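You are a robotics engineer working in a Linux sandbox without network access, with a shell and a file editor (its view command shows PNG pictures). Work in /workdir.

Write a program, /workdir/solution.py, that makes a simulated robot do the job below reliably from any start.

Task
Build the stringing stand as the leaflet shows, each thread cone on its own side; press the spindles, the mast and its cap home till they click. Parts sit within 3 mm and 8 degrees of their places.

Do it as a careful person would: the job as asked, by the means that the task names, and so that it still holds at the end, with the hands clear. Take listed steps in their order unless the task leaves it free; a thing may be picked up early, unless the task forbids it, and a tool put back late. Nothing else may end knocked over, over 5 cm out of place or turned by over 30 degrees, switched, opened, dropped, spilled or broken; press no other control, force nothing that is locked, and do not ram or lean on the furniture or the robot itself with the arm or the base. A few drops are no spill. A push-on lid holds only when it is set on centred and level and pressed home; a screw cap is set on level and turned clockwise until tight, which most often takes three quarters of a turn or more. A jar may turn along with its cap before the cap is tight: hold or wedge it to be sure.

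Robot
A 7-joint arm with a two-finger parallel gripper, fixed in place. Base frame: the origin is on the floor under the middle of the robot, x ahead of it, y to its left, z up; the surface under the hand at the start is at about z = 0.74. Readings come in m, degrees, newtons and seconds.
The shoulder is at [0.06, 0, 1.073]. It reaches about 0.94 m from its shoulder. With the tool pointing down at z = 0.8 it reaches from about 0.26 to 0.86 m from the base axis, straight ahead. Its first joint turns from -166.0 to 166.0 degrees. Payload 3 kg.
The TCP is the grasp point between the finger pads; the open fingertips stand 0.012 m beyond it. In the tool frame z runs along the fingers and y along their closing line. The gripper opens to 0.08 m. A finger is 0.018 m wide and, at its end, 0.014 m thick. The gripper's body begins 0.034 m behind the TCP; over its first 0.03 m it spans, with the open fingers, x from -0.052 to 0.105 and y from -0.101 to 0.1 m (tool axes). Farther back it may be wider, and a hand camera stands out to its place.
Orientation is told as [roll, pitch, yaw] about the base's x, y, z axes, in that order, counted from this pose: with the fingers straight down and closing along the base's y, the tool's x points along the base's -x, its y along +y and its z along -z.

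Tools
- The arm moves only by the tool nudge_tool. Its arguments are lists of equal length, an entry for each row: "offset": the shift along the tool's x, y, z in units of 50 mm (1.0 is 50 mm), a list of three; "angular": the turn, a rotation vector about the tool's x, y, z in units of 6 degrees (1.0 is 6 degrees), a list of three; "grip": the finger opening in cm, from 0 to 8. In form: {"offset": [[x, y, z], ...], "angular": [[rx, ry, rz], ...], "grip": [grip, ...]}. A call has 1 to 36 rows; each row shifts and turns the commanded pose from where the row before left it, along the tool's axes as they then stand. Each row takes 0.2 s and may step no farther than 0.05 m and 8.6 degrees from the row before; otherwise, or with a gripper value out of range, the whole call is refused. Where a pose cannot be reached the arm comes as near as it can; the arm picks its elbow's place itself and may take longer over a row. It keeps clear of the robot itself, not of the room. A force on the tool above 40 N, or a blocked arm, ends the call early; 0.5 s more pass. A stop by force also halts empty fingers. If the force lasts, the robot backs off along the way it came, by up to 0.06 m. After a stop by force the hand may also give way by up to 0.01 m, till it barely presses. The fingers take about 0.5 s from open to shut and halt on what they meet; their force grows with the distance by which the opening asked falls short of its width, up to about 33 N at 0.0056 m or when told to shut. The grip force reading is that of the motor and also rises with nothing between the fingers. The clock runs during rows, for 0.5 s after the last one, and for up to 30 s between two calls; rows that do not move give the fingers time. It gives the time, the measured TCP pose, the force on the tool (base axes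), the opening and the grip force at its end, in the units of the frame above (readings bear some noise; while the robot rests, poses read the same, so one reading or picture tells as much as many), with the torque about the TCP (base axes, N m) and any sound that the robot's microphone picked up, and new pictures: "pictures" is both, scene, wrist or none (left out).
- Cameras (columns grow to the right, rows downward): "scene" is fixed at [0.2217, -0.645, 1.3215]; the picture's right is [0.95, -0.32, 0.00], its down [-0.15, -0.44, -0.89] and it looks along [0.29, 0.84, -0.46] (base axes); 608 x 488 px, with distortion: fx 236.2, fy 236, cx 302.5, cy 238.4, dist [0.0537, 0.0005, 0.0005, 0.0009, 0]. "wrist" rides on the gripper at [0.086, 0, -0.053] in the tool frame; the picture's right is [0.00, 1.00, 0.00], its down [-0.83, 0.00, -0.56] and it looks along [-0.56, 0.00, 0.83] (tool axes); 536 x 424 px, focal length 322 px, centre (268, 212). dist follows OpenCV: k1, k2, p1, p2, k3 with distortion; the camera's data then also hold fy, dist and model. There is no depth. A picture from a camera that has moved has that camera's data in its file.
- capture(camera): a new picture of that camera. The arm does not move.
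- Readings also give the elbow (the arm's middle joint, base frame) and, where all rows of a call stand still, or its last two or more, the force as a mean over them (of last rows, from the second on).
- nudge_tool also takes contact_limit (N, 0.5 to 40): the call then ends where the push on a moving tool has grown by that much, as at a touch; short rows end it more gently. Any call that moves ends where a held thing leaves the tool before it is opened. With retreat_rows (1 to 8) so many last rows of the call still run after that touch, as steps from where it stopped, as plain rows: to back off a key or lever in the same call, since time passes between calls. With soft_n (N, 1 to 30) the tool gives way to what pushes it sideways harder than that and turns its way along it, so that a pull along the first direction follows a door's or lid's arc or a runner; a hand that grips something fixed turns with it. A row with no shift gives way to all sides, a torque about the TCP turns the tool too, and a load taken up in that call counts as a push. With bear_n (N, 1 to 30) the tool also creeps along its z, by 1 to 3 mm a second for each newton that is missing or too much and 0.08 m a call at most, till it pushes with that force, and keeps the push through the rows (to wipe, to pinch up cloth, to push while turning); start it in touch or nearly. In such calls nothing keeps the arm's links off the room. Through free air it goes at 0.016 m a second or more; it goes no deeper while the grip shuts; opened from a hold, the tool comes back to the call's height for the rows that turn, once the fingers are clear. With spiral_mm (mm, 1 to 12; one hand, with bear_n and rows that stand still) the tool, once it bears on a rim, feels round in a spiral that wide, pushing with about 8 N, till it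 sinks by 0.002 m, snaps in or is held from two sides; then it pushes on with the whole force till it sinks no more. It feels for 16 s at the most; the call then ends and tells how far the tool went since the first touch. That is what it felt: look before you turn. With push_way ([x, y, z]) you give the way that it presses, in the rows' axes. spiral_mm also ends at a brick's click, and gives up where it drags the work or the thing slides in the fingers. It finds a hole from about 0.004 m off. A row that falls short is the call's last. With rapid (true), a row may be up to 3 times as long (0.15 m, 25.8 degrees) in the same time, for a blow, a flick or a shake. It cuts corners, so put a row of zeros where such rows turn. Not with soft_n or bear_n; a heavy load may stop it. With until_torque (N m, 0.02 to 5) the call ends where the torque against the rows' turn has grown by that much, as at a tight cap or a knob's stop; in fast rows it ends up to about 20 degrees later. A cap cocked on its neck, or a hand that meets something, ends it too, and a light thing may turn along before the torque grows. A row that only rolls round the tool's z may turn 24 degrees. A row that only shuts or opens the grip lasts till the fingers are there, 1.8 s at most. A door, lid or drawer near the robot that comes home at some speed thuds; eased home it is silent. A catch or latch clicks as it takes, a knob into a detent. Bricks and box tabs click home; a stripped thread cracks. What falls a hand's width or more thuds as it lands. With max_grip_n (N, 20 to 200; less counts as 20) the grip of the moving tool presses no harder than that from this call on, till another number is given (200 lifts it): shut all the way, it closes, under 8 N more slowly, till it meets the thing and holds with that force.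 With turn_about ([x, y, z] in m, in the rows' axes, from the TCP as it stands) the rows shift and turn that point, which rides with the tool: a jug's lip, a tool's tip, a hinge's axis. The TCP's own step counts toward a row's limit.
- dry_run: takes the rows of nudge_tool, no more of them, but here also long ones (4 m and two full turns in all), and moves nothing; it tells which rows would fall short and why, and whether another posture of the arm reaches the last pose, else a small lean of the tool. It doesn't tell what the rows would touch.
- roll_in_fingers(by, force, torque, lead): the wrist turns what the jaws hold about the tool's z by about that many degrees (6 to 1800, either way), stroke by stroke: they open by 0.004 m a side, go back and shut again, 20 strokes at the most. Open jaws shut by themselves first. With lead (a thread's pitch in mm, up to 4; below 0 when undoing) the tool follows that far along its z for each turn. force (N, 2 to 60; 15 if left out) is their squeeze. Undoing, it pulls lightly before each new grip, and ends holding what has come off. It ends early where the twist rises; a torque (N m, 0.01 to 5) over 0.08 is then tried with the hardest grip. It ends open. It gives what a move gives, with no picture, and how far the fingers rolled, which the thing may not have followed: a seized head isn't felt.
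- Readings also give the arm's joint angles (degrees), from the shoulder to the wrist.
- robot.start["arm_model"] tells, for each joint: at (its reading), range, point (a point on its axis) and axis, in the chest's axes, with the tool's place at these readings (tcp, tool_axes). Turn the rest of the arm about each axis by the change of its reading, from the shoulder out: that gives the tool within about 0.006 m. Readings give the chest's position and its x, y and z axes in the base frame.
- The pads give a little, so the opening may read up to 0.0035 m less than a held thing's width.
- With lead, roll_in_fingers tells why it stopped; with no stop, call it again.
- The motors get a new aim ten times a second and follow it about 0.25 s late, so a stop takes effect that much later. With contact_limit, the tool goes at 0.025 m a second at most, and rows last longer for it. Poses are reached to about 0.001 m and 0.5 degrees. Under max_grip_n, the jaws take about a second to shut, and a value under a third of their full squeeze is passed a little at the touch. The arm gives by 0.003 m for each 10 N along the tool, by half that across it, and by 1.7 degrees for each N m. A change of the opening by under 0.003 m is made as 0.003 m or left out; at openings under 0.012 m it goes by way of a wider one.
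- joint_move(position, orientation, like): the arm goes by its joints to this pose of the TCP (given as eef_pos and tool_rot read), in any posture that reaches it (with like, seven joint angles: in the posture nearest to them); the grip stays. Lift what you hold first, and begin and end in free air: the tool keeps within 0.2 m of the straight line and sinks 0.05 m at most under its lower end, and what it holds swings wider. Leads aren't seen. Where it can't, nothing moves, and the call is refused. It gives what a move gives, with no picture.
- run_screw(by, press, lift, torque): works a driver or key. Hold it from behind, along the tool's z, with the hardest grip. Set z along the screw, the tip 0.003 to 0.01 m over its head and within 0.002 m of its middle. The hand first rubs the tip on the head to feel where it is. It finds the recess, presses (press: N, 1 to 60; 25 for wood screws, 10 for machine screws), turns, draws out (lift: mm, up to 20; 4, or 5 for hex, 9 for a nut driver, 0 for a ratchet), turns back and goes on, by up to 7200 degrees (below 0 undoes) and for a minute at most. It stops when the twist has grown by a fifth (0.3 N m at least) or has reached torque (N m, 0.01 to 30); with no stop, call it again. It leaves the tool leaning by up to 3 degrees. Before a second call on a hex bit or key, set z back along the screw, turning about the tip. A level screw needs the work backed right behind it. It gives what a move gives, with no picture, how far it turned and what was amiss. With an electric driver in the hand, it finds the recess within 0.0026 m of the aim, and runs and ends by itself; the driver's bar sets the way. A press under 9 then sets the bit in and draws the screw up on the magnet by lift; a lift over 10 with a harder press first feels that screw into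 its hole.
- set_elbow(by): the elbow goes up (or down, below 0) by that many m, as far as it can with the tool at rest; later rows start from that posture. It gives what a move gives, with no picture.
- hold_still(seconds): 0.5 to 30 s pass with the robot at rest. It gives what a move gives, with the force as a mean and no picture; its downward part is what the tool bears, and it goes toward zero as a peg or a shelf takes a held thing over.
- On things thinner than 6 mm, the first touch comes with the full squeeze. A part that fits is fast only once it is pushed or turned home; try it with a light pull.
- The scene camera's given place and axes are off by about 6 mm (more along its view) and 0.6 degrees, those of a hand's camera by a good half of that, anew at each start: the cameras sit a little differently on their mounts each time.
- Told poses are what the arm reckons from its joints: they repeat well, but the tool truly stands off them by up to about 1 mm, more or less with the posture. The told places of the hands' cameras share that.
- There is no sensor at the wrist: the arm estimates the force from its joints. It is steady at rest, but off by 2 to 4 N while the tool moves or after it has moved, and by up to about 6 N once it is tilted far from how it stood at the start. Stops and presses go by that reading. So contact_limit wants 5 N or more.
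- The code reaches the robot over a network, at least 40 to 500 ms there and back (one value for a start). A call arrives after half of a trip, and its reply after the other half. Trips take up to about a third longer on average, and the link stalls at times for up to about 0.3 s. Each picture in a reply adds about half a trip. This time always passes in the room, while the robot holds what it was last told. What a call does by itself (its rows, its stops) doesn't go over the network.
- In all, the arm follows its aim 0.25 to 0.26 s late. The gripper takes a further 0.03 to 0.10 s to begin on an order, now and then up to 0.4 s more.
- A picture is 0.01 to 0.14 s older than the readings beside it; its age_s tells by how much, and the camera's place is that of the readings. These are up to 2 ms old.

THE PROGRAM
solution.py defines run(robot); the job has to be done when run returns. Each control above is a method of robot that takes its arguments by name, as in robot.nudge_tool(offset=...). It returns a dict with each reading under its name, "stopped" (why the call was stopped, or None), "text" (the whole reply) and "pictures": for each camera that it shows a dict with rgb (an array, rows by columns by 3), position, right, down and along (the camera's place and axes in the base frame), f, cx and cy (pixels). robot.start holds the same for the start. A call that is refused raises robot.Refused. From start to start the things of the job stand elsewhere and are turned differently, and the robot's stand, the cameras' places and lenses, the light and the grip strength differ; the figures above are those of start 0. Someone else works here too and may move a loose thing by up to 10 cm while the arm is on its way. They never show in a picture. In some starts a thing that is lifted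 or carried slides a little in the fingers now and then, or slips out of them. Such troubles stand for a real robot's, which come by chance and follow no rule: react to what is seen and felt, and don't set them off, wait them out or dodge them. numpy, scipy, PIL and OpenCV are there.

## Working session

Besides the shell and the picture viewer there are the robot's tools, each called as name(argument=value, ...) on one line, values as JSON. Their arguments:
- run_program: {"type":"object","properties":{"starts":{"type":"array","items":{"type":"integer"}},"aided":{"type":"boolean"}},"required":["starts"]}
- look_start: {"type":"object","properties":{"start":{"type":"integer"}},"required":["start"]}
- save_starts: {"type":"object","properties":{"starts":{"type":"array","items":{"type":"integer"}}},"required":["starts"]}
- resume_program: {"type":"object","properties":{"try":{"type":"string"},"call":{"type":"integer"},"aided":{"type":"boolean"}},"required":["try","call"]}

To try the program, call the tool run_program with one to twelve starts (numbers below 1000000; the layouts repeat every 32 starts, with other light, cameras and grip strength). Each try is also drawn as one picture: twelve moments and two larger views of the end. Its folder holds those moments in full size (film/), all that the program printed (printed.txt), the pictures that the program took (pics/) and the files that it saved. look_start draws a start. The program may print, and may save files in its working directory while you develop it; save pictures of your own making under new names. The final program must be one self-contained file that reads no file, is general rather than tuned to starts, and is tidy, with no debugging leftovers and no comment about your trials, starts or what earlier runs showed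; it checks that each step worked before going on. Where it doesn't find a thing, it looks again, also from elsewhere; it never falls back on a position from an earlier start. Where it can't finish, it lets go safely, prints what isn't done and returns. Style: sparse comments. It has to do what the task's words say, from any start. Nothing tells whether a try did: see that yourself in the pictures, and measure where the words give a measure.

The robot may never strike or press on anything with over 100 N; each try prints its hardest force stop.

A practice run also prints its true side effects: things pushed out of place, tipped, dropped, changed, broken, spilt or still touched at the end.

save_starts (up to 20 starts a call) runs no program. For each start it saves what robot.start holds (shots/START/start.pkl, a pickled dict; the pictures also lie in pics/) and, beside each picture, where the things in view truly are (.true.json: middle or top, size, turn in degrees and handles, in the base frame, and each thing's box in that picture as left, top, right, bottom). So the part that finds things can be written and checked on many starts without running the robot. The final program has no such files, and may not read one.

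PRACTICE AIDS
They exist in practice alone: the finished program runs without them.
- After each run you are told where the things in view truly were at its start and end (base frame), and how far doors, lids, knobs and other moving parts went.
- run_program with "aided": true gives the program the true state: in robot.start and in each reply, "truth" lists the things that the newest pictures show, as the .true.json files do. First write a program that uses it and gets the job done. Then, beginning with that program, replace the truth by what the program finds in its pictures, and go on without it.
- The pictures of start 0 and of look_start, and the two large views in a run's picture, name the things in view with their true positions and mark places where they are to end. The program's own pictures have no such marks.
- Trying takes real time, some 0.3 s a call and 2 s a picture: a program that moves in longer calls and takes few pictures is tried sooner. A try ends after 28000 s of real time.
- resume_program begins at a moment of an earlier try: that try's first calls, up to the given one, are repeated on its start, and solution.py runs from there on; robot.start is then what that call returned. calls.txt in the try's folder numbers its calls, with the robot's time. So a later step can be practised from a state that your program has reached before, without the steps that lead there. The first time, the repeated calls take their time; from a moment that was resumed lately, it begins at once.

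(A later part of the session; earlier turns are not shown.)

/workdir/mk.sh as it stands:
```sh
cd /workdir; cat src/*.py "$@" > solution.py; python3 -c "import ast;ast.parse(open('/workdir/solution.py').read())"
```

run_program(starts=[155,1039,1060,1006,1090,1071,1118,1097,1056,1091,1103,1092])

```text
start 155: the program ran to its end; ended at 554 s after 275 calls; force stops 0; side effects: none; picture: runs/039_start155/film.png
truly, at the start (base frame, m): stringing stand base middle [0.57, -0.1, 0.753], turned -90.0 degrees; cone seat middle [0.655, 0.078, 0.751], turned 27.0 degrees; lime thread cone middle [0.366, 0.212, 0.798], turned -109.0 degrees; cone seat middle [0.686, -0.011, 0.751], turned -179.0 degrees; violet thread cone middle [0.521, 0.122, 0.798], turned 147.0 degrees; thread guide arm middle [0.392, -0.203, 0.746], turned 57.0 degrees; small bead cup middle [0.676, 0.226, 0.753], turned 155.0 degrees; cone spindle middle [0.613, -0.304, 0.803], turned -106.0 degrees; cone spindle middle [0.598, -0.357, 0.803], turned -106.0 degrees; square mast middle [0.583, -0.41, 0.85], turned -106.0 degrees; mast cap middle [0.648, -0.482, 0.75], turned 8.0 degrees
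truly, at the end (base frame, m): stringing stand base middle [0.57, -0.1, 0.753], turned -90.0 degrees; cone seat middle [0.59, -0.03, 0.777], turned -2.0 degrees; lime thread cone middle [0.591, -0.029, 0.835], turned -147.0 degrees; cone seat middle [0.59, -0.17, 0.777], turned -172.0 degrees; violet thread cone middle [0.59, -0.169, 0.835], turned 84.0 degrees; thread guide arm middle [0.59, -0.1, 0.932], turned 90.0 degrees; small bead cup middle [0.535, -0.1, 0.761], turned -169.0 degrees; square mast middle [0.59, -0.1, 0.849], turned -90.0 degrees; mast cap middle [0.59, -0.1, 0.948], turned 4.0 degrees
#244 take_hold: it is not where it was
The stand is built.
275 calls 64 pics 986s cpu 141s

start 1039: the program ran to its end; ended at 516 s after 254 calls; force stops 0; side effects: none; picture: runs/039_start1039/film.png
truly, at the start (base frame, m): stringing stand base middle [0.614, 0.005, 0.753], turned -84.0 degrees; cone seat middle [0.737, -0.149, 0.751], turned 3.0 degrees; lime thread cone middle [0.717, 0.374, 0.798], turned 5.0 degrees; cone seat middle [0.573, 0.324, 0.751], turned -131.0 degrees; violet thread cone middle [0.441, -0.018, 0.798], turned 160.0 degrees; thread guide arm middle [0.575, -0.289, 0.746], turned -78.0 degrees; small bead cup middle [0.435, 0.134, 0.753], turned -136.0 degrees; cone spindle middle [0.667, -0.25, 0.803], turned -89.0 degrees; cone spindle middle [0.669, -0.305, 0.803], turned -89.0 degrees; square mast middle [0.67, -0.36, 0.85], turned -89.0 degrees; mast cap middle [0.75, -0.259, 0.75], turned -137.0 degrees
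truly, at the end (base frame, m): stringing stand base middle [0.615, 0.005, 0.753], turned -84.0 degrees; cone seat middle [0.642, -0.062, 0.777], turned -9.0 degrees; lime thread cone middle [0.627, 0.077, 0.835], turned -88.0 degrees; cone seat middle [0.627, 0.077, 0.777], turned -150.0 degrees; violet thread cone middle [0.643, -0.062, 0.835], turned 127.0 degrees; thread guide arm middle [0.634, 0.007, 0.932], turned 96.0 degrees; small bead cup middle [0.58, 0.001, 0.761], turned 115.0 degrees; square mast middle [0.634, 0.007, 0.849], turned -84.0 degrees; mast cap middle [0.634, 0.007, 0.948], turned -68.0 degrees
The stand is built.
254 calls 58 pics 1071s cpu 181s

start 1060: the program ran to its end; ended at 562 s after 254 calls; force stops 0; side effects: none; picture: runs/039_start1060/film.png
truly, at the start (base frame, m): stringing stand base middle [0.605, 0.004, 0.753], turned -85.0 degrees; cone seat middle [0.517, 0.176, 0.751], turned -15.0 degrees; lime thread cone middle [0.701, 0.188, 0.798], turned 26.0 degrees; cone seat middle [0.768, 0.438, 0.751], turned -54.0 degrees; violet thread cone middle [0.483, 0.32, 0.798], turned 99.0 degrees; thread guide arm middle [0.476, -0.014, 0.746], turned 107.0 degrees; small bead cup middle [0.534, 0.438, 0.753], turned 44.0 degrees; cone spindle middle [0.581, -0.222, 0.803], turned -107.0 degrees; cone spindle middle [0.565, -0.275, 0.803], turned -107.0 degrees; square mast middle [0.548, -0.327, 0.85], turned -107.0 degrees; mast cap middle [0.679, -0.272, 0.75], turned -156.0 degrees
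truly, at the end (base frame, m): stringing stand base middle [0.605, 0.004, 0.753], turned -85.0 degrees; lime thread cone middle [0.618, 0.075, 0.835], turned 17.0 degrees; violet thread cone middle [0.633, -0.064, 0.835], turned 25.0 degrees; thread guide arm middle [0.625, 0.006, 0.932], turned -84.0 degrees; small bead cup middle [0.569, 0.0, 0.761], turned -64.0 degrees; square mast middle [0.625, 0.006, 0.849], turned -85.0 degrees; mast cap middle [0.625, 0.006, 0.948], turned -60.0 degrees
The stand is built.
254 calls 58 pics 1132s cpu 210s

start 1006: the program ran to its end; ended at 616 s after 290 calls; force stops 0; side effects: none; picture: runs/039_start1006/film.png
truly, at the start (base frame, m): stringing stand base middle [0.275, -0.398, 0.753], turned 61.0 degrees; cone seat middle [0.467, -0.199, 0.751], turned 68.0 degrees; lime thread cone middle [0.632, -0.445, 0.799], turned -131.0 degrees; cone seat middle [0.552, -0.301, 0.751], turned 57.0 degrees; violet thread cone middle [0.463, -0.584, 0.798], turned -83.0 degrees; thread guide arm middle [0.538, -0.496, 0.746], turned 119.0 degrees; small bead cup middle [0.742, -0.282, 0.753], turned -13.0 degrees; cone spindle middle [0.313, -0.685, 0.803], turned -147.0 degrees; cone spindle middle [0.266, -0.715, 0.803], turned -147.0 degrees; square mast middle [0.22, -0.744, 0.85], turned -147.0 degrees; mast cap middle [0.38, -0.554, 0.75], turned 141.0 degrees
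truly, at the end (base frame, m): stringing stand base middle [0.275, -0.398, 0.753], turned 61.0 degrees; lime thread cone middle [0.224, -0.451, 0.835], turned 164.0 degrees; violet thread cone middle [0.292, -0.327, 0.835], turned -137.0 degrees; thread guide arm middle [0.258, -0.389, 0.932], turned 61.0 degrees; small bead cup middle [0.306, -0.416, 0.761], turned -121.0 degrees; square mast middle [0.257, -0.389, 0.849], turned 151.0 degrees; mast cap middle [0.257, -0.389, 0.948], turned 35.0 degrees
#82 take_hold: it is not where it was
#92 pick: it slipped in the fingers
The stand is built.
290 calls 70 pics 1222s cpu 261s

start 1090: the program ran to its end; ended at 509 s after 270 calls; force stops 0; side effects: none; picture: runs/039_start1090/film.png
truly, at the start (base frame, m): stringing stand base middle [0.631, -0.009, 0.753], turned -92.0 degrees; cone seat middle [0.659, 0.476, 0.751], turned -166.0 degrees; lime thread cone middle [0.763, 0.261, 0.798], turned 159.0 degrees; cone seat middle [0.781, 0.09, 0.751], turned 177.0 degrees; violet thread cone middle [0.471, -0.049, 0.798], turned -13.0 degrees; thread guide arm middle [0.442, -0.296, 0.746], turned 154.0 degrees; small bead cup middle [0.63, 0.298, 0.753], turned 137.0 degrees; cone spindle middle [0.679, -0.213, 0.803], turned -99.0 degrees; cone spindle middle [0.671, -0.267, 0.803], turned -99.0 degrees; square mast middle [0.663, -0.322, 0.85], turned -99.0 degrees; mast cap middle [0.525, 0.184, 0.75], turned -110.0 degrees
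truly, at the end (base frame, m): stringing stand base middle [0.631, -0.009, 0.753], turned -92.0 degrees; cone seat middle [0.654, 0.06, 0.777], turned 77.0 degrees; lime thread cone middle [0.654, 0.06, 0.835], turned 78.0 degrees; cone seat middle [0.649, -0.08, 0.777], turned -138.0 degrees; violet thread cone middle [0.649, -0.08, 0.835], turned 16.0 degrees; thread guide arm middle [0.651, -0.01, 0.932], turned -92.0 degrees; small bead cup middle [0.596, -0.008, 0.761], turned 36.0 degrees; square mast middle [0.651, -0.01, 0.849], turned -92.0 degrees; mast cap middle [0.651, -0.01, 0.948], turned -61.0 degrees
#211 take_hold: the grip missed
The stand is built.
270 calls 62 pics 941s cpu 129s

start 1071: the program ran to its end; ended at 579 s after 251 calls; force stops 0; side effects: none; picture: runs/039_start1071/film.png
truly, at the start (base frame, m): stringing stand base middle [0.614, 0.005, 0.753], turned -84.0 degrees; cone seat middle [0.737, -0.149, 0.751], turned 3.0 degrees; lime thread cone middle [0.717, 0.374, 0.798], turned 5.0 degrees; cone seat middle [0.573, 0.324, 0.751], turned -131.0 degrees; violet thread cone middle [0.441, -0.018, 0.798], turned 160.0 degrees; thread guide arm middle [0.575, -0.289, 0.746], turned -78.0 degrees; small bead cup middle [0.435, 0.134, 0.753], turned -136.0 degrees; cone spindle middle [0.667, -0.25, 0.803], turned -89.0 degrees; cone spindle middle [0.669, -0.305, 0.803], turned -89.0 degrees; square mast middle [0.67, -0.36, 0.85], turned -89.0 degrees; mast cap middle [0.75, -0.259, 0.75], turned -137.0 degrees
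truly, at the end (base frame, m): stringing stand base middle [0.615, 0.005, 0.753], turned -84.0 degrees; cone seat middle [0.642, -0.062, 0.777], turned -9.0 degrees; lime thread cone middle [0.628, 0.077, 0.835], turned -83.0 degrees; cone seat middle [0.627, 0.077, 0.777], turned -144.0 degrees; violet thread cone middle [0.643, -0.062, 0.835], turned 126.0 degrees; thread guide arm middle [0.634, 0.007, 0.932], turned 97.0 degrees; small bead cup middle [0.58, 0.001, 0.761], turned 115.0 degrees; square mast middle [0.634, 0.007, 0.849], turned -83.0 degrees; mast cap middle [0.634, 0.007, 0.948], turned -56.0 degrees
The stand is built.
251 calls 58 pics 1180s cpu 209s

start 1118: the program ran to its end; ended at 574 s after 258 calls; force stops 0; side effects: none; picture: runs/039_start1118/film.png
truly, at the start (base frame, m): stringing stand base middle [0.261, 0.41, 0.753], turned -50.0 degrees; cone seat middle [0.35, 0.524, 0.751], turned 65.0 degrees; lime thread cone middle [0.589, 0.497, 0.798], turned 61.0 degrees; cone seat middle [0.219, 0.795, 0.751], turned -180.0 degrees; violet thread cone middle [0.327, 0.744, 0.798], turned 64.0 degrees; thread guide arm middle [0.539, 0.319, 0.746], turned 127.0 degrees; small bead cup middle [0.469, 0.607, 0.753], turned 45.0 degrees; cone spindle middle [0.642, 0.422, 0.803], turned -58.0 degrees; cone spindle middle [0.671, 0.375, 0.803], turned -58.0 degrees; square mast middle [0.7, 0.328, 0.85], turned -58.0 degrees; mast cap middle [0.8, 0.417, 0.75], turned -8.0 degrees; spindle block middle [0.671, 0.375, 0.754], turned -58.0 degrees
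truly, at the end (base frame, m): stringing stand base middle [0.261, 0.41, 0.753], turned -50.0 degrees; lime thread cone middle [0.232, 0.477, 0.835], turned 52.0 degrees; violet thread cone middle [0.322, 0.369, 0.835], turned -42.0 degrees; thread guide arm middle [0.277, 0.424, 0.932], turned 130.0 degrees; small bead cup middle [0.235, 0.388, 0.761], turned -29.0 degrees; square mast middle [0.277, 0.423, 0.849], turned 40.0 degrees; mast cap middle [0.277, 0.423, 0.948], turned -76.0 degrees
The stand is built.
258 calls 60 pics 953s cpu 127s

start 1097: the program ran to its end; ended at 546 s after 265 calls; force stops 0; side effects: none; picture: runs/039_start1097/film.png
truly, at the start (base frame, m): stringing stand base middle [0.687, 0.204, 0.753], turned 68.0 degrees; cone seat middle [0.494, 0.137, 0.751], turned 148.0 degrees; lime thread cone middle [0.647, 0.418, 0.798], turned -88.0 degrees; cone seat middle [0.7, 0.569, 0.751], turned -47.0 degrees; violet thread cone middle [0.502, 0.372, 0.798], turned -79.0 degrees; thread guide arm middle [0.52, -0.042, 0.746], turned -52.0 degrees; small bead cup middle [0.514, 0.515, 0.753], turned -24.0 degrees; cone spindle middle [0.679, -0.057, 0.803], turned -89.0 degrees; cone spindle middle [0.68, -0.112, 0.803], turned -89.0 degrees; square mast middle [0.681, -0.167, 0.85], turned -89.0 degrees; mast cap middle [0.813, -0.089, 0.75], turned 23.0 degrees; spindle block middle [0.68, -0.112, 0.754], turned -89.0 degrees
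truly, at the end (base frame, m): stringing stand base middle [0.687, 0.204, 0.753], turned 68.0 degrees; cone seat middle [0.642, 0.147, 0.777], turned 158.0 degrees; lime thread cone middle [0.641, 0.147, 0.835], turned -139.0 degrees; cone seat middle [0.694, 0.277, 0.777], turned -149.0 degrees; violet thread cone middle [0.694, 0.278, 0.835], turned -84.0 degrees; thread guide arm middle [0.668, 0.212, 0.932], turned 68.0 degrees; small bead cup middle [0.719, 0.192, 0.761], turned 15.0 degrees; square mast middle [0.668, 0.212, 0.849], turned -22.0 degrees; mast cap middle [0.668, 0.212, 0.948], turned 174.0 degrees; stringing stand leaflet middle [0.944, 0.172, 0.873], turned -99.0 degrees
#74 take_hold: it is not where it was
The stand is built.
265 calls 60 pics 943s cpu 126s

start 1056: the program ran to its end; ended at 553 s after 260 calls; force stops 0; side effects: none; picture: runs/039_start1056/film.png
truly, at the start (base frame, m): stringing stand base middle [0.532, 0.428, 0.753], turned 35.0 degrees; cone seat middle [0.422, 0.239, 0.751], turned -130.0 degrees; lime thread cone middle [0.418, 0.554, 0.798], turned 134.0 degrees; cone seat middle [0.268, 0.363, 0.751], turned 162.0 degrees; violet thread cone middle [0.468, 0.678, 0.798], turned 0.0 degrees; thread guide arm middle [0.699, 0.092, 0.746], turned -65.0 degrees; small bead cup middle [0.217, 0.615, 0.753], turned 33.0 degrees; cone spindle middle [0.681, 0.312, 0.803], turned -27.0 degrees; cone spindle middle [0.73, 0.288, 0.803], turned -27.0 degrees; square mast middle [0.779, 0.263, 0.85], turned -27.0 degrees; mast cap middle [0.607, 0.248, 0.75], turned -69.0 degrees; spindle block middle [0.73, 0.288, 0.754], turned -27.0 degrees
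truly, at the end (base frame, m): stringing stand base middle [0.532, 0.428, 0.753], turned 35.0 degrees; lime thread cone middle [0.464, 0.405, 0.835], turned 122.0 degrees; violet thread cone middle [0.578, 0.483, 0.835], turned -89.0 degrees; thread guide arm middle [0.52, 0.445, 0.932], turned 35.0 degrees; small bead cup middle [0.552, 0.399, 0.761], turned 2.0 degrees; square mast middle [0.521, 0.444, 0.849], turned -146.0 degrees; mast cap middle [0.521, 0.444, 0.948], turned -37.0 degrees; stringing stand leaflet middle [0.826, 0.493, 0.873], turned -46.0 degrees; spindle block middle [0.73, 0.288, 0.754], turned -27.0 degrees
The stand is built.
260 calls 60 pics 968s cpu 127s

start 1091: the program ran to its end; ended at 843 s after 371 calls; force stops 0; side effects: none; picture: runs/039_start1091/film.png
truly, at the start (base frame, m): stringing stand base middle [0.554, 0.399, 0.753], turned -42.0 degrees; cone seat middle [0.294, 0.455, 0.751], turned 134.0 degrees; lime thread cone middle [0.499, 0.662, 0.798], turned 48.0 degrees; cone seat middle [0.398, 0.326, 0.751], turned 26.0 degrees; violet thread cone middle [0.407, 0.529, 0.798], turned -50.0 degrees; thread guide arm middle [0.49, 0.18, 0.746], turned -104.0 degrees; small bead cup middle [0.447, 0.741, 0.753], turned -14.0 degrees; cone spindle middle [0.716, 0.316, 0.803], turned -35.0 degrees; cone spindle middle [0.761, 0.284, 0.803], turned -35.0 degrees; square mast middle [0.805, 0.253, 0.85], turned -35.0 degrees; mast cap middle [0.348, 0.401, 0.75], turned 92.0 degrees
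truly, at the end (base frame, m): stringing stand base middle [0.554, 0.399, 0.753], turned -42.0 degrees; lime thread cone middle [0.516, 0.461, 0.835], turned -78.0 degrees; violet thread cone middle [0.619, 0.367, 0.835], turned -123.0 degrees; thread guide arm middle [0.568, 0.414, 0.932], turned -42.0 degrees; small bead cup middle [0.531, 0.373, 0.761], turned 66.0 degrees; square mast middle [0.567, 0.413, 0.849], turned -132.0 degrees; mast cap middle [0.567, 0.413, 0.948], turned 167.0 degrees
#205 travel: it slipped in the fingers
#276 travel: it slipped in the fingers
#331 travel: it slipped in the fingers
The stand is built.
371 calls 89 pics 1339s cpu 314s

start 1103: the program ran to its end; ended at 525 s after 251 calls; force stops 0; side effects: none; picture: runs/039_start1103/film.png
truly, at the start (base frame, m): stringing stand base middle [0.614, 0.005, 0.753], turned -84.0 degrees; cone seat middle [0.737, -0.149, 0.751], turned 3.0 degrees; lime thread cone middle [0.717, 0.374, 0.798], turned 5.0 degrees; cone seat middle [0.573, 0.324, 0.751], turned -131.0 degrees; violet thread cone middle [0.441, -0.018, 0.798], turned 160.0 degrees; thread guide arm middle [0.575, -0.289, 0.746], turned -78.0 degrees; small bead cup middle [0.435, 0.134, 0.753], turned -136.0 degrees; cone spindle middle [0.667, -0.25, 0.803], turned -89.0 degrees; cone spindle middle [0.669, -0.305, 0.803], turned -89.0 degrees; square mast middle [0.67, -0.36, 0.85], turned -89.0 degrees; mast cap middle [0.75, -0.259, 0.75], turned -137.0 degrees
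truly, at the end (base frame, m): stringing stand base middle [0.615, 0.005, 0.753], turned -84.0 degrees; cone seat middle [0.642, -0.063, 0.777], turned -9.0 degrees; lime thread cone middle [0.628, 0.077, 0.835], turned -90.0 degrees; cone seat middle [0.627, 0.077, 0.777], turned -144.0 degrees; violet thread cone middle [0.642, -0.063, 0.835], turned 126.0 degrees; thread guide arm middle [0.635, 0.007, 0.932], turned 96.0 degrees; small bead cup middle [0.58, 0.002, 0.761], turned 114.0 degrees; square mast middle [0.634, 0.007, 0.849], turned -84.0 degrees; mast cap middle [0.634, 0.007, 0.948], turned -62.0 degrees
The stand is built.
251 calls 58 pics 974s cpu 139s

start 1092: the program ran to its end; ended at 554 s after 262 calls; force stops 0; side effects: none; picture: runs/039_start1092/film.png
truly, at the start (base frame, m): stringing stand base middle [0.605, 0.004, 0.753], turned -85.0 degrees; cone seat middle [0.517, 0.175, 0.751], turned -15.0 degrees; lime thread cone middle [0.701, 0.188, 0.798], turned 26.0 degrees; cone seat middle [0.769, 0.437, 0.751], turned -54.0 degrees; violet thread cone middle [0.484, 0.32, 0.798], turned 99.0 degrees; thread guide arm middle [0.476, -0.014, 0.746], turned 107.0 degrees; small bead cup middle [0.534, 0.438, 0.753], turned 44.0 degrees; cone spindle middle [0.581, -0.222, 0.803], turned -107.0 degrees; cone spindle middle [0.565, -0.275, 0.803], turned -107.0 degrees; square mast middle [0.548, -0.327, 0.85], turned -107.0 degrees; mast cap middle [0.679, -0.272, 0.75], turned -156.0 degrees; spindle block middle [0.565, -0.275, 0.754], turned -107.0 degrees
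truly, at the end (base frame, m): stringing stand base middle [0.605, 0.004, 0.753], turned -85.0 degrees; cone seat middle [0.618, 0.075, 0.777], turned -64.0 degrees; lime thread cone middle [0.617, 0.076, 0.835], turned 17.0 degrees; cone seat middle [0.632, -0.064, 0.777], turned 126.0 degrees; violet thread cone middle [0.633, -0.064, 0.835], turned 24.0 degrees; thread guide arm middle [0.624, 0.005, 0.932], turned -85.0 degrees; small bead cup middle [0.57, 0.001, 0.761], turned -65.0 degrees; square mast middle [0.625, 0.006, 0.849], turned -84.0 degrees; mast cap middle [0.625, 0.006, 0.948], turned -59.0 degrees
#96 take_hold: it is not where it was
The stand is built.
262 calls 60 pics 947s cpu 124s
```

```bash
cd /workdir && for s in 155 1090; do echo == $s; n=$(grep -n "!! Trouble" runs/039_start$s/log.txt | head -1 | cut -d: -f1); sed -n "$((n-22)),$((n+14))p" runs/039_start$s/log.txt | cut -c1-170; done
```

```text
== 155
  > mount bead cup
    > fetch bead cup
      > make_room bead cup
      choose bead cup -> (cup[0.6744 0.2258 0.7400 y0.0 t0.0] (0.6744 0.2258 0.7655 y-33.8 p-15.0)) s0.48
      > review cup[0.6744 0.2258 0.7400 y0.0 t0.0]
        > travel (0.6181 0.2051 1.1300 y20.2 p15.0)
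          #240 t475.3 x10 [0.6192, 0.2044, 1.1305] [0.2, 15.2, 19.9] F[-0.9, -1.1, 0.4] w0.0361 j3=-10.9 j5=3.0 
        > glance view241 cup[0.6744 0.2258 0.7400 y0.0 t0.0]
          riders leaflet[0.7663 -0.0393 0.7400 y-82.8 t0.0] -> () s0.48
          riders base[0.5695 -0.0995 0.7400 y-90.1 t0.0] -> ((. [-0.0700 0.0200 0.0370 y0.0 t0.0]) (. [0.0700 0.0200 0.0370 y0.0 t0.0]) (. [0.0000 0.0200 0.1870 y0.0 t0.0
          riders block[0.5980 -0.3553 0.7400 y-105.8 t0.0] -> () s0.52
        riders cup[0.6744 0.2258 0.7400 y0.0 t0.0] -> () s0.52
        riders cup[0.6746 0.2261 0.7400 y0.0 t0.0] -> () s0.68
        locate (view241) cup [0.6746 0.2261 0.753 ] () -> None s0.12
        find_again view241 cup[0.6746 0.2261 0.7400 y0.0 t0.0] -> False s0.12
      choose bead cup -> (cup[0.6746 0.2261 0.7400 y0.0 t0.0] (0.6746 0.2261 0.7655 y-33.8 p-15.0)) s0.12
      > pick cup[0.6746 0.2261 0.7400 y0.0 t0.0] (0.6746 0.2261 0.7655 y-33.8 p-15.0)
        > take_hold cup[0.6746 0.2261 0.7400 y0.0 t0.0] (0.6746 0.2261 0.7655 y-33.8 p-15.0)
          > travel (0.6746 0.2261 0.8035 y-33.8 p-15.0)
            #242 t481.5 x13 [0.6754, 0.2263, 0.8537] [0.1, -14.8, -33.7] F[-0.2, -0.9, 0.7] w0.0731 j3=-21.7 j5=-1.0 
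            #243 t484.7 x12 [0.6747, 0.2255, 0.8045] [0.0, -15.3, -33.6] F[-0.3, 0.6, 2.0] w0.0731 j3=-20.6 j5=-0.2 
          fit_near view244 cup[0.6746 0.2261 0.7400 y0.0 t0.0] -> (0.09209 [0.6664 0.2261 0.7400 y0.0 t0.0]) s0.09
          !! Trouble take_hold it is not where it was
  > recover it is not where it was bead cup
    #245 t487.1 x6 [0.6748, 0.2252, 0.8536] [0.0, -15.2, -33.6] F[-0.5, -0.1, -0.4] w0.0731 j3=-22.1 j5=-1.6 
  > mount bead cup
    > fetch bead cup
      > make_room bead cup
      choose bead cup -> (cup[0.6746 0.2261 0.7400 y0.0 t0.0] (0.6746 0.2261 0.7655 y-33.8 p-15.0)) s0.09
      > review cup[0.6746 0.2261 0.7400 y0.0 t0.0]
        > travel (0.6183 0.2054 1.1300 y20.2 p15.0)
          #246 t492.0 x13 [0.6167, 0.2059, 1.1298] [0.2, 14.8, 20.1] F[0.3, -0.9, -0.3] w0.0731 j3=-10.6 j5=2.8 
        > glance view247 cup[0.6746 0.2261 0.7400 y0.0 t0.0]
          riders leaflet[0.7650 -0.0380 0.7400 y-82.8 t0.0] -> () s0.09
          riders base[0.5695 -0.0995 0.7400 y-90.1 t0.0] -> ((. [-0.0700 0.0200 0.0370 y0.0 t0.0]) (. [0.0700 0.0200 0.0370 y0.0 t0.0]) (. [0.0000 0.0200 0.1870 y0.0 t0.0
          riders block[0.5980 -0.3553 0.7400 y-105.8 t0.0] -> () s0.53
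        riders cup[0.6746 0.2261 0.7400 y0.0 t0.0] -> () s0.53
== 1090
      > review cap[0.5244 0.1854 0.7400 y-0.0 t0.0]
        > travel (0.4687 0.1631 1.1300 y21.8 p15.0)
          #204 t394.8 x10 [0.469, 0.163, 1.1298] [0.0, 14.8, 21.5] F[1.5, 0.3, -1.3] w0.0345 j3=-13.8 j5=-2.3 
        > glance view205 cap[0.5244 0.1854 0.7400 y-0.0 t0.0]
          riders leaflet[0.8635 0.0279 0.7400 y-84.5 t0.0] -> () s0.67
          riders base[0.6312 -0.0083 0.7400 y-92.0 t0.0] -> ((. [-0.0700 0.0200 0.0370 y0.0 t0.0]) (. [0.0700 0.0200 0.0370 y0.0 t0.0]) (. [0.0000 0.0200 0.1870 y0.0 t0.0
          riders block[0.6712 -0.2664 0.7400 y-98.5 t0.0] -> () s0.57
          riders cup[0.6281 0.2997 0.7400 y0.0 t0.0] -> () s0.57
        riders cap[0.5244 0.1854 0.7400 y-0.0 t0.0] -> () s0.62
        riders cap[0.5261 0.1848 0.7400 y-0.0 t0.0] -> () s0.54
        locate (view205) cap [0.5261 0.1848 0.7493] () -> [0.5262 0.1848 0.7400 y0.0 t0.0] s0.54
        find_again view205 cap[0.5261 0.1848 0.7400 y-0.0 t0.0] -> True s0.54
      choose mast cap -> (cap[0.5262 0.1848 0.7400 y0.0 t0.0] (0.5262 0.1848 0.7585 y57.6 p20.0)) s0.54
      > pick cap[0.5262 0.1848 0.7400 y0.0 t0.0] (0.5262 0.1848 0.7585 y57.6 p20.0)
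        > take_hold cap[0.5262 0.1848 0.7400 y0.0 t0.0] (0.5262 0.1848 0.7585 y57.6 p20.0)
          > travel (0.5262 0.1848 0.7965 y57.6 p20.0)
            #206 t399.6 x9 [0.5259, 0.1851, 0.8469] [0.2, 20.0, 58.0] F[-0.3, -0.7, 1.5] w0.0465 j3=-13.8 j5=-7.0 
            #207 t402.6 x12 [0.5259, 0.1852, 0.7968] [0.0, 20.1, 57.5] F[-1.5, 0.7, 0.9] w0.0465 j3=-12.8 j5=-6.4 
          fit_near view208 cap[0.5262 0.1848 0.7400 y0.0 t0.0] -> (0.5504 [0.5247 0.1852 0.7400 y-0.0 t0.0]) s0.55
          #209 t405.6 x9 [0.5246, 0.1854, 0.7607] [0.0, 20.1, 57.6] F[0.7, -0.4, 0.4] w0.0465 j3=-12.0 j5=-5.9 
          #210 t406.4 x1 [0.5246, 0.185, 0.7583] [0.0, 20.1, 57.5] F[1.1, -0.6, 0.4] w0.0465 j3=-11.9 j5=-5.9 
          #211 t407.8 x2 [0.5246, 0.1851, 0.7585] [0.0, 20.1, 57.5] F[1.1, -0.7, 0.4] w0.0 j3=-11.9 j5=-5.9 
          !! Trouble take_hold the grip missed
  > recover the grip missed mast cap
    #212 t409.0 x2 [0.5246, 0.1851, 0.7585] [0.0, 20.1, 57.5] F[1.1, -0.6, 0.6] w0.015 j3=-11.9 j5=-5.9 
    #213 t410.8 x6 [0.5243, 0.185, 0.808] [-0.1, 20.1, 57.6] F[-0.3, -0.2, 0.5] w0.015 j3=-12.5 j5=-7.0 
  > mount mast cap
    > fetch mast cap
      > make_room mast cap
      choose mast cap -> (cap[0.5262 0.1848 0.7400 y0.0 t0.0] (0.5262 0.1848 0.7585 y57.6 p20.0)) s0.55
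      > review cap[0.5262 0.1848 0.7400 y0.0 t0.0]
        > travel (0.4704 0.1627 1.1300 y21.6 p15.0)
          #214 t415.0 x10 [0.4696, 0.1619, 1.13] [0.0, 14.8, 21.6] F[0.7, -0.6, 0.3] w0.015 j3=-16.0 j5=-2.8 
        > glance view215 cap[0.5262 0.1848 0.7400 y0.0 t0.0]
          riders leaflet[0.8658 0.0272 0.7400 y-84.7 t0.0] -> () s0.55
          riders base[0.6324 -0.0082 0.7400 y-91.9 t0.0] -> ((. [-0.0700 0.0200 0.0370 y0.0 t0.0]) (. [0.0700 0.0200 0.0370 y0.0 t0.0]) (. [0.0000 0.0200 0.1870 y0.0 t0.0
          riders block[0.6712 -0.2664 0.7400 y-98.5 t0.0] -> () s0.58
```

View /workdir/runs/039_start155/film.png

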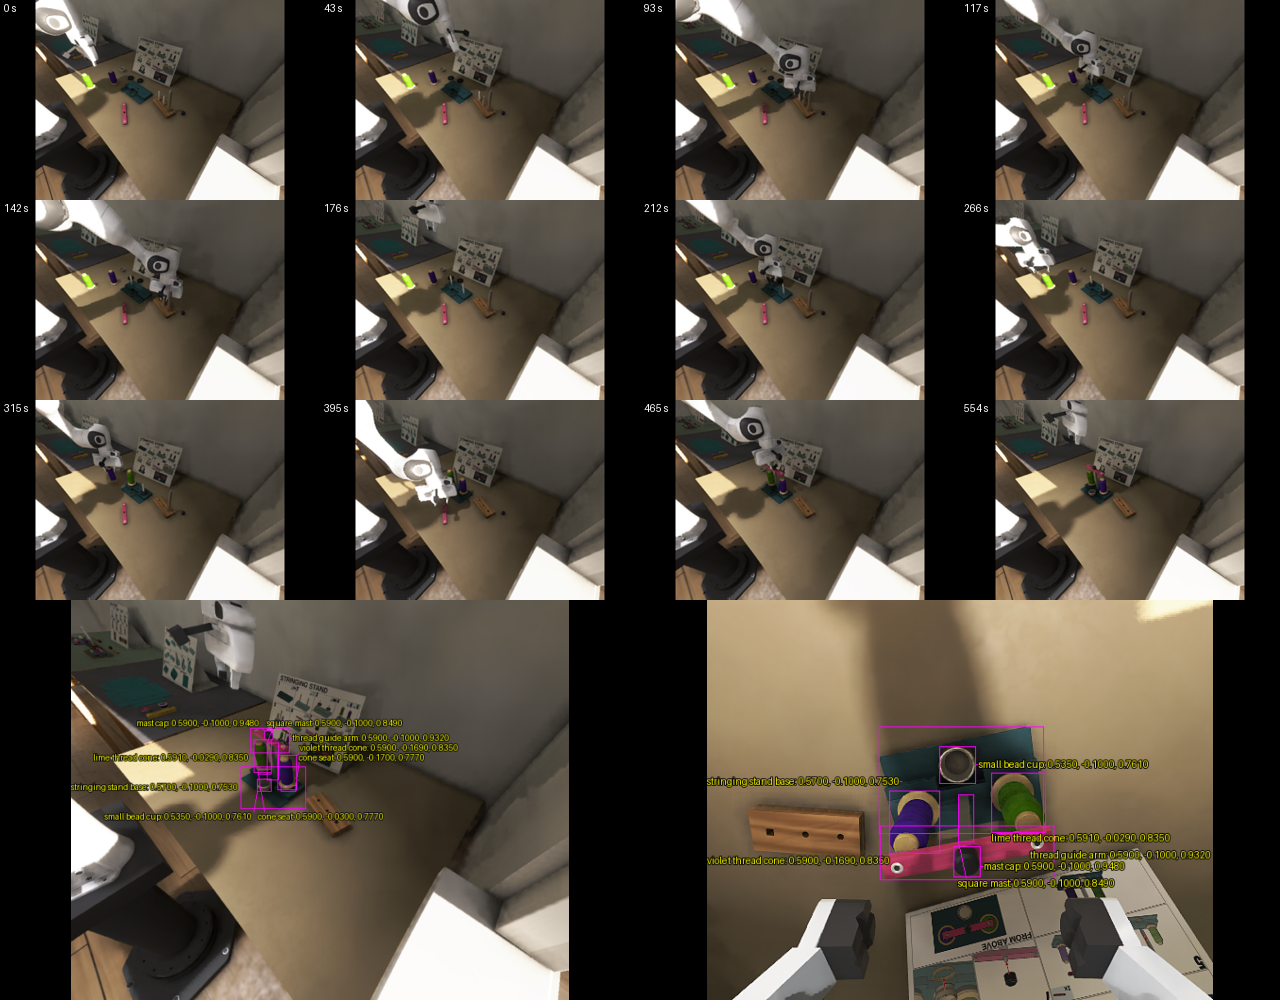

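```bash
cd /workdir && grep "choose bead cup" runs/039_start155/log.txt | cut -c1-80 | uniq; grep "choose mast cap" runs/039_start1090/log.txt | cut -c1-80 | uniq; sed -n 260,490p src/70_job.py
```

```text
      choose bead cup -> (cup[0.6744 0.2258 0.7400 y0.0 t0.0] (0.6744 0.2258 0.7
      choose bead cup -> (cup[0.6746 0.2261 0.7400 y0.0 t0.0] (0.6746 0.2261 0.7
      choose bead cup -> (cup[0.6658 0.1769 0.7400 y-0.0 t0.0] (0.6658 0.1769 0.
      choose mast cap -> (cap[0.5244 0.1854 0.7400 y-0.0 t0.0] (0.5244 0.1854 0.
      choose mast cap -> (cap[0.5262 0.1848 0.7400 y0.0 t0.0] (0.5262 0.1848 0.7
      choose mast cap -> (cap[0.4834 0.1308 0.7400 y0.0 t0.0] (0.4834 0.1308 0.7
            return False
        self.take_hold(base, slide[0])
        try:
            # A slight upward pull keeps the hand from pressing the base onto the table.
            self.arm.move(raised(self.arm.pose, 0.003), raised(slide[1], 0.003), step=0.004, contact_limit=28)
        finally:
            self.release(base, standing(*base.pose[:2, 3], yaw_of(base.pose)), None)
        self.review(base)
        return True

    def make_room(self, step):
        """Moves early what has fallen in the growing stand's way, or what the stand would put out of reach."""
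        bench, base = self.bench, self.base
        lasting = models(bench.of("leaflet") + bench.of("block")) + bench.walls
        for _ in range(3):
            if bench.on(base) or cup_reaches(base.pose, lasting) or not self.slide_base(lasting):
                break
        for index, later in enumerate(STEPS):
            for part in bench.on(None) if later.name in self.faults and later.kind != step.kind else ():
                stand = lasting + stand_at(base.pose, STEPS[:index])
                if part.kind == later.kind and (part.fell or not any(grasp_options(part, stand))):
                    self.review(part)
                    if not any(grasp_options(part, stand)) or room_around(part.shape, part.pose, stand) < 0.005:
                        self.relay(part)

    def choose(self, step):
        """The part for a step and the grasp that gets it there, or None for the grasp."""
        target = frame(UP * step.drop) @ self.base.pose @ step.place
        plans = []
        for part in self.bench.of(step.kind):
            if part.carrier is not self.base:
                others = self.bench.others(part)
                options = grasp_options(part, others) if tilt_of(part.pose) < 25 else ()
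                cost, grasp = best_transfer(part, options, target, step.entry - step.drop + HOVER, others)
                plans.append((cost, part, grasp))
        return min(plans, key=lambda plan: (not plan[1].fell, plan[0]))[1:]

    def fetch(self, step):
        self.make_room(step)
        for _ in range(5):
            part = self.choose(step)[0]
            self.review(part.carrier or part)
            part, grasp = self.choose(step)
            covered = room_around(part.shape, frame(UP * 0.04) @ part.pose, models(self.bench.of("leaflet"))) < 0
            if (part.missed or covered) and self.drag(part):
                continue
            if grasp is not None:
                self.pick(part, grasp)
                return part
            if not (self.relay(part) or self.unblock(part) or self.drag(part)):
                break
        raise Trouble("the hand can't get at it")

    # ---- mounting

    def sight(self, part, step):
        """Measures the part in the fingers and its place on the base in one picture. Gives that place."""
        bench, base = self.bench, self.base
        view = bench.look()
        bench.fit_held(view, part)
        T = bench.fit_base(view)
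        if T is None:
            raise Trouble("the base is not where it was")
        base.place = standing(*T[:2, 3], yaw_of(T))
        target = base.pose @ step.place
        for host in bench.on(base):
            if host.kind in ("spindle", "mast") and apart(host.place[:3, 3], step.place[:3, 3]) < 0.01:
                support, found = refine(view, host.kind, T @ host.place, bench.others(host), slack=0.001)
                if support > 0.3:
                    target[:2, 3] = found[:2, 3]
        return target

    def steer(self, part, spot, pace=1.0, **options):
        """Shifts the held part's foot to a spot, by that many metres a row at most."""
        way = spot - part.pose[:3, 3]
        return self.arm.shift(way, rows=int(np.linalg.norm(way) / pace) + 1, **options)

    def line_up(self, part, step):
        """Brings the held part upright just over its place."""
        arm, rise = self.arm, step.entry - step.drop + HOVER
        target = self.base.pose @ step.place
        for _ in range(2):
            cost, pose = best_placing(part.kind, part.place, frame(UP * step.drop) @ target, rise, self.bench.others(part))
            if cost == np.inf:
                raise Awry("it can't be brought there as it is held")
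            self.travel(raised(pose, rise))
            target = self.sight(part, step)
            if abs(placing(part.place, target, 0)[4] - pose[4]) < 4:
                break
        yaw = pose[3] + (wrap(aligned_yaw(part.place, target) - pose[3], PERIOD[part.kind]) if part.kind in PERIOD else 0)
        arm.move(raised(placing(part.place, target, yaw), step.entry + 0.01), step=0.005, contact_limit=6)
        self.steer(part, target[:3, 3] + UP * (step.entry + 0.005))

    def insert(self, part, step):
        last = step.drop + 0.0015 * step.clicks
        for peck in PECKS:
            spot = self.sight(part, step)[:3, 3] + turn("z", self.arm.pose[3])[:, :2] @ peck
            height = part.pose[2, 3] - spot[2]
            for _ in range(3):
                if apart(part.pose[:3, 3], spot) > 0.0004:
                    height = max(height - 0.001, step.entry + 0.002)
                    self.steer(part, spot + UP * height)
            halfway = max(step.entry - 0.006, last)
            if self.steer(part, spot + UP * halfway, 0.0015, contact_limit=5):
                self.steer(part, spot + UP * last, 0.003, contact_limit=6)
            height = part.pose[2, 3] - spot[2]
            if height < last + min((step.entry - last) / 2, 0.006):
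                return
            self.arm.shift(UP * max(step.entry + 0.005 - height, 0.005), rows=3)
        raise Awry("it doesn't go in")

    def press(self):
        """Presses the held part down till it clicks, with a fresh grip if it slides in the fingers."""
        arm, top = self.arm, self.arm.position[2]
        for _ in range(3):
            while "snap" not in arm.sounds and arm.force[2] < 33 and arm.position[2] > top - 0.008:
                if not arm.shift(-UP * 0.002, rows=2):
                    break
            arm.shift(UP * 0.0004 * max(arm.force[2], 0))
            if "snap" in arm.sounds:
                return True
            arm.set_grip(arm.opening + 0.006)
            arm.move(np.array([*arm.position[:2], top, *arm.pose[3:]]))
            arm.set_grip(0)
        return False

    def shows(self, view, part):
        """Whether a picture shows a mounted part at its place; None if it can't tell."""
        others = self.bench.others(part)
        if len(outline(view, part.shape, part.pose, others)[0]) < 25:
            return None
        support, T = refine(view, part.kind, part.pose, others, slack=0.002)
        return bool(support > 0.2 and apart(T[:3, 3], part.pose[:3, 3]) < 0.005)

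    def mount(self, step):
        bench = self.bench
        if self.held:
            self.review(self.base)
        part = self.held or self.fetch(step)
        self.line_up(part, step)
        self.arm.sounds = ""
        self.insert(part, step)
        clicked = not step.clicks or self.press()
        self.release(part, step.place, self.base)
        if not any(self.shows(view, part) for view in chain([bench.look()], self.views_from(lookouts(part.middle)))):
            part.place, part.carrier, part.fell = standing(*part.pose[:2, 3]), None, True
            raise Trouble("it is not at its place")
        self.mounted[step.name] = part
        self.faults.pop(step.name)
        if not clicked:
            self.faults[step.name] = "no click was heard"

    def recover(self, trouble, step):
        """Gets the hand clear after a trouble; a part that is still held well may stay in it."""
        arm, part = self.arm, self.held
        last = part and part.pose
        if not part and arm.grip == 0:
            arm.set_grip(arm.opening + 0.015)
        arm.move(raised(arm.pose, np.clip(TABLE + 0.3 - arm.pose[2], 0.002, 0.05)), step=0.01)
        if part and arm.opening < 0.004:
            near = apart(self.taken_from[:3, 3], last[:3, 3]) < 0.02
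            part.place = self.taken_from if near else standing(*apply(last, part.shape.middle)[:2], yaw_of(last))
            part.carrier, part.fell = None, True
        elif part:
            arm.least_opening = arm.opening - 0.004
            if isinstance(trouble, Awry if part.kind == "mast" else (Slipped, Awry)) or part.kind != step.kind:
                self.put_down(part)
            else:
                self.bench.fit_held(self.bench.look(), part)

    def carry_out(self, step):
        trouble = None
        for _ in range(ATTEMPTS):
            try:
                if trouble:
                    self.recover(trouble, step)
                return self.mount(step)
            except Trouble as new:
                trouble = new
                self.faults[step.name] = str(trouble)
                if isinstance(trouble, Lost):
                    break
        raise trouble

    def inspect(self):
        """Looks the stand over from several sides till each part that the cones don't cover has been seen."""
        unseen = {name: part for name, part in self.mounted.items() if part.kind not in ("spindle", "seat")}
        r, degrees = np.clip(radius(self.base.middle), 0.52, 0.68), bearing(self.base.middle)
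        for view in self.views_from(lookouts(self.base.middle) + [overlook(r, degrees, 1.1, 0, yaw) for yaw in (0, 160)]):
            self.bench.check(view, self.base)
            unseen = {name: part for name, part in unseen.items() if not self.shows(view, part)}
            if not unseen:
                break
        self.faults.update({name: "not seen at its place in the end" for name in unseen})

    def stand_back(self):
        """Puts down whatever is still held and takes the hand up."""
        arm = self.arm
        arm.least_opening = 0.0
        if self.held:
            try:
                self.put_down(self.held)
            except Trouble:
                arm.move(raised(arm.pose, TABLE + 0.015 - arm.pose[2]), step=0.005, contact_limit=6)
                arm.set_grip(arm.opening + 0.015)
        if arm.pose[2] < 1.05:
            arm.move(raised(arm.pose, 1.05 - arm.pose[2]), step=0.02, contact_limit=10)


def run(robot):
    job = Job(robot)
    try:
        job.survey()
        for step in STEPS:
            job.carry_out(step)
        job.inspect()
    except (Trouble, robot.Refused) as trouble:
        print("Stopped:", trouble)
        job.stand_back()
    for name, fault in job.faults.items():
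        print(f"Not done: {name} ({fault})")
    if not job.faults:
        print("The stand is built.")
```

```bash
cd /workdir && sh mk.sh && cp -r src tmp/src_040 && md5sum solution.py && wc -l solution.py && python3 -m pyflakes solution.py 2>&1 | head; grep -n "open(\|pickle\|truth\|print(" solution.py; awk 'length>128' solution.py | wc -l; grep -n "#" solution.py | grep -v -- "----"
```

```text
2b0c9ea9514083bd01d9e36c15974209  solution.py
1852 solution.py
python3.13: No module named pyflakes
1847:        print("Stopped:", trouble)
1850:        print(f"Not done: {name} ({fault})")
1852:        print("The stand is built.")
0
223:# Log colour against the table's (red less green, blue less green, brightness) and how far it may stray.
240:# The tilts at which a part can come to rest.
665:        # The elbow yields a little, so the wrist swings as if the forearm were flatter.
1051:        # The leaflet's white margin looks like a rod that lies in front of it.
1140:# The width between the pads, the height of the grip, and how far the fingertips keep above the foot.
1148:# The tilts at which a part may be let go: it settles upright, or on its side.
1152:# A part's place on the base, how far above it the part enters, where it is let go, and whether it clicks.
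1160:# The leaflet's steps. Seen from the cup's side, the lime cone stands on the left.
1267:        # Next to an obstacle the hand stands aside, and one finger draws the bar in.
1320:        # The grip holds against the twist only while the base also slides along.
1378:# Offsets along and across the camera's line of sight at which a part is tried in turn.
1541:        # A thin part that lies flat is taken as low as the fingertips get.
1570:            # How the long mast lay tells its lean in the fingers better than a picture does.
1633:            # A slight upward pull keeps the hand from pressing the base onto the table.
```

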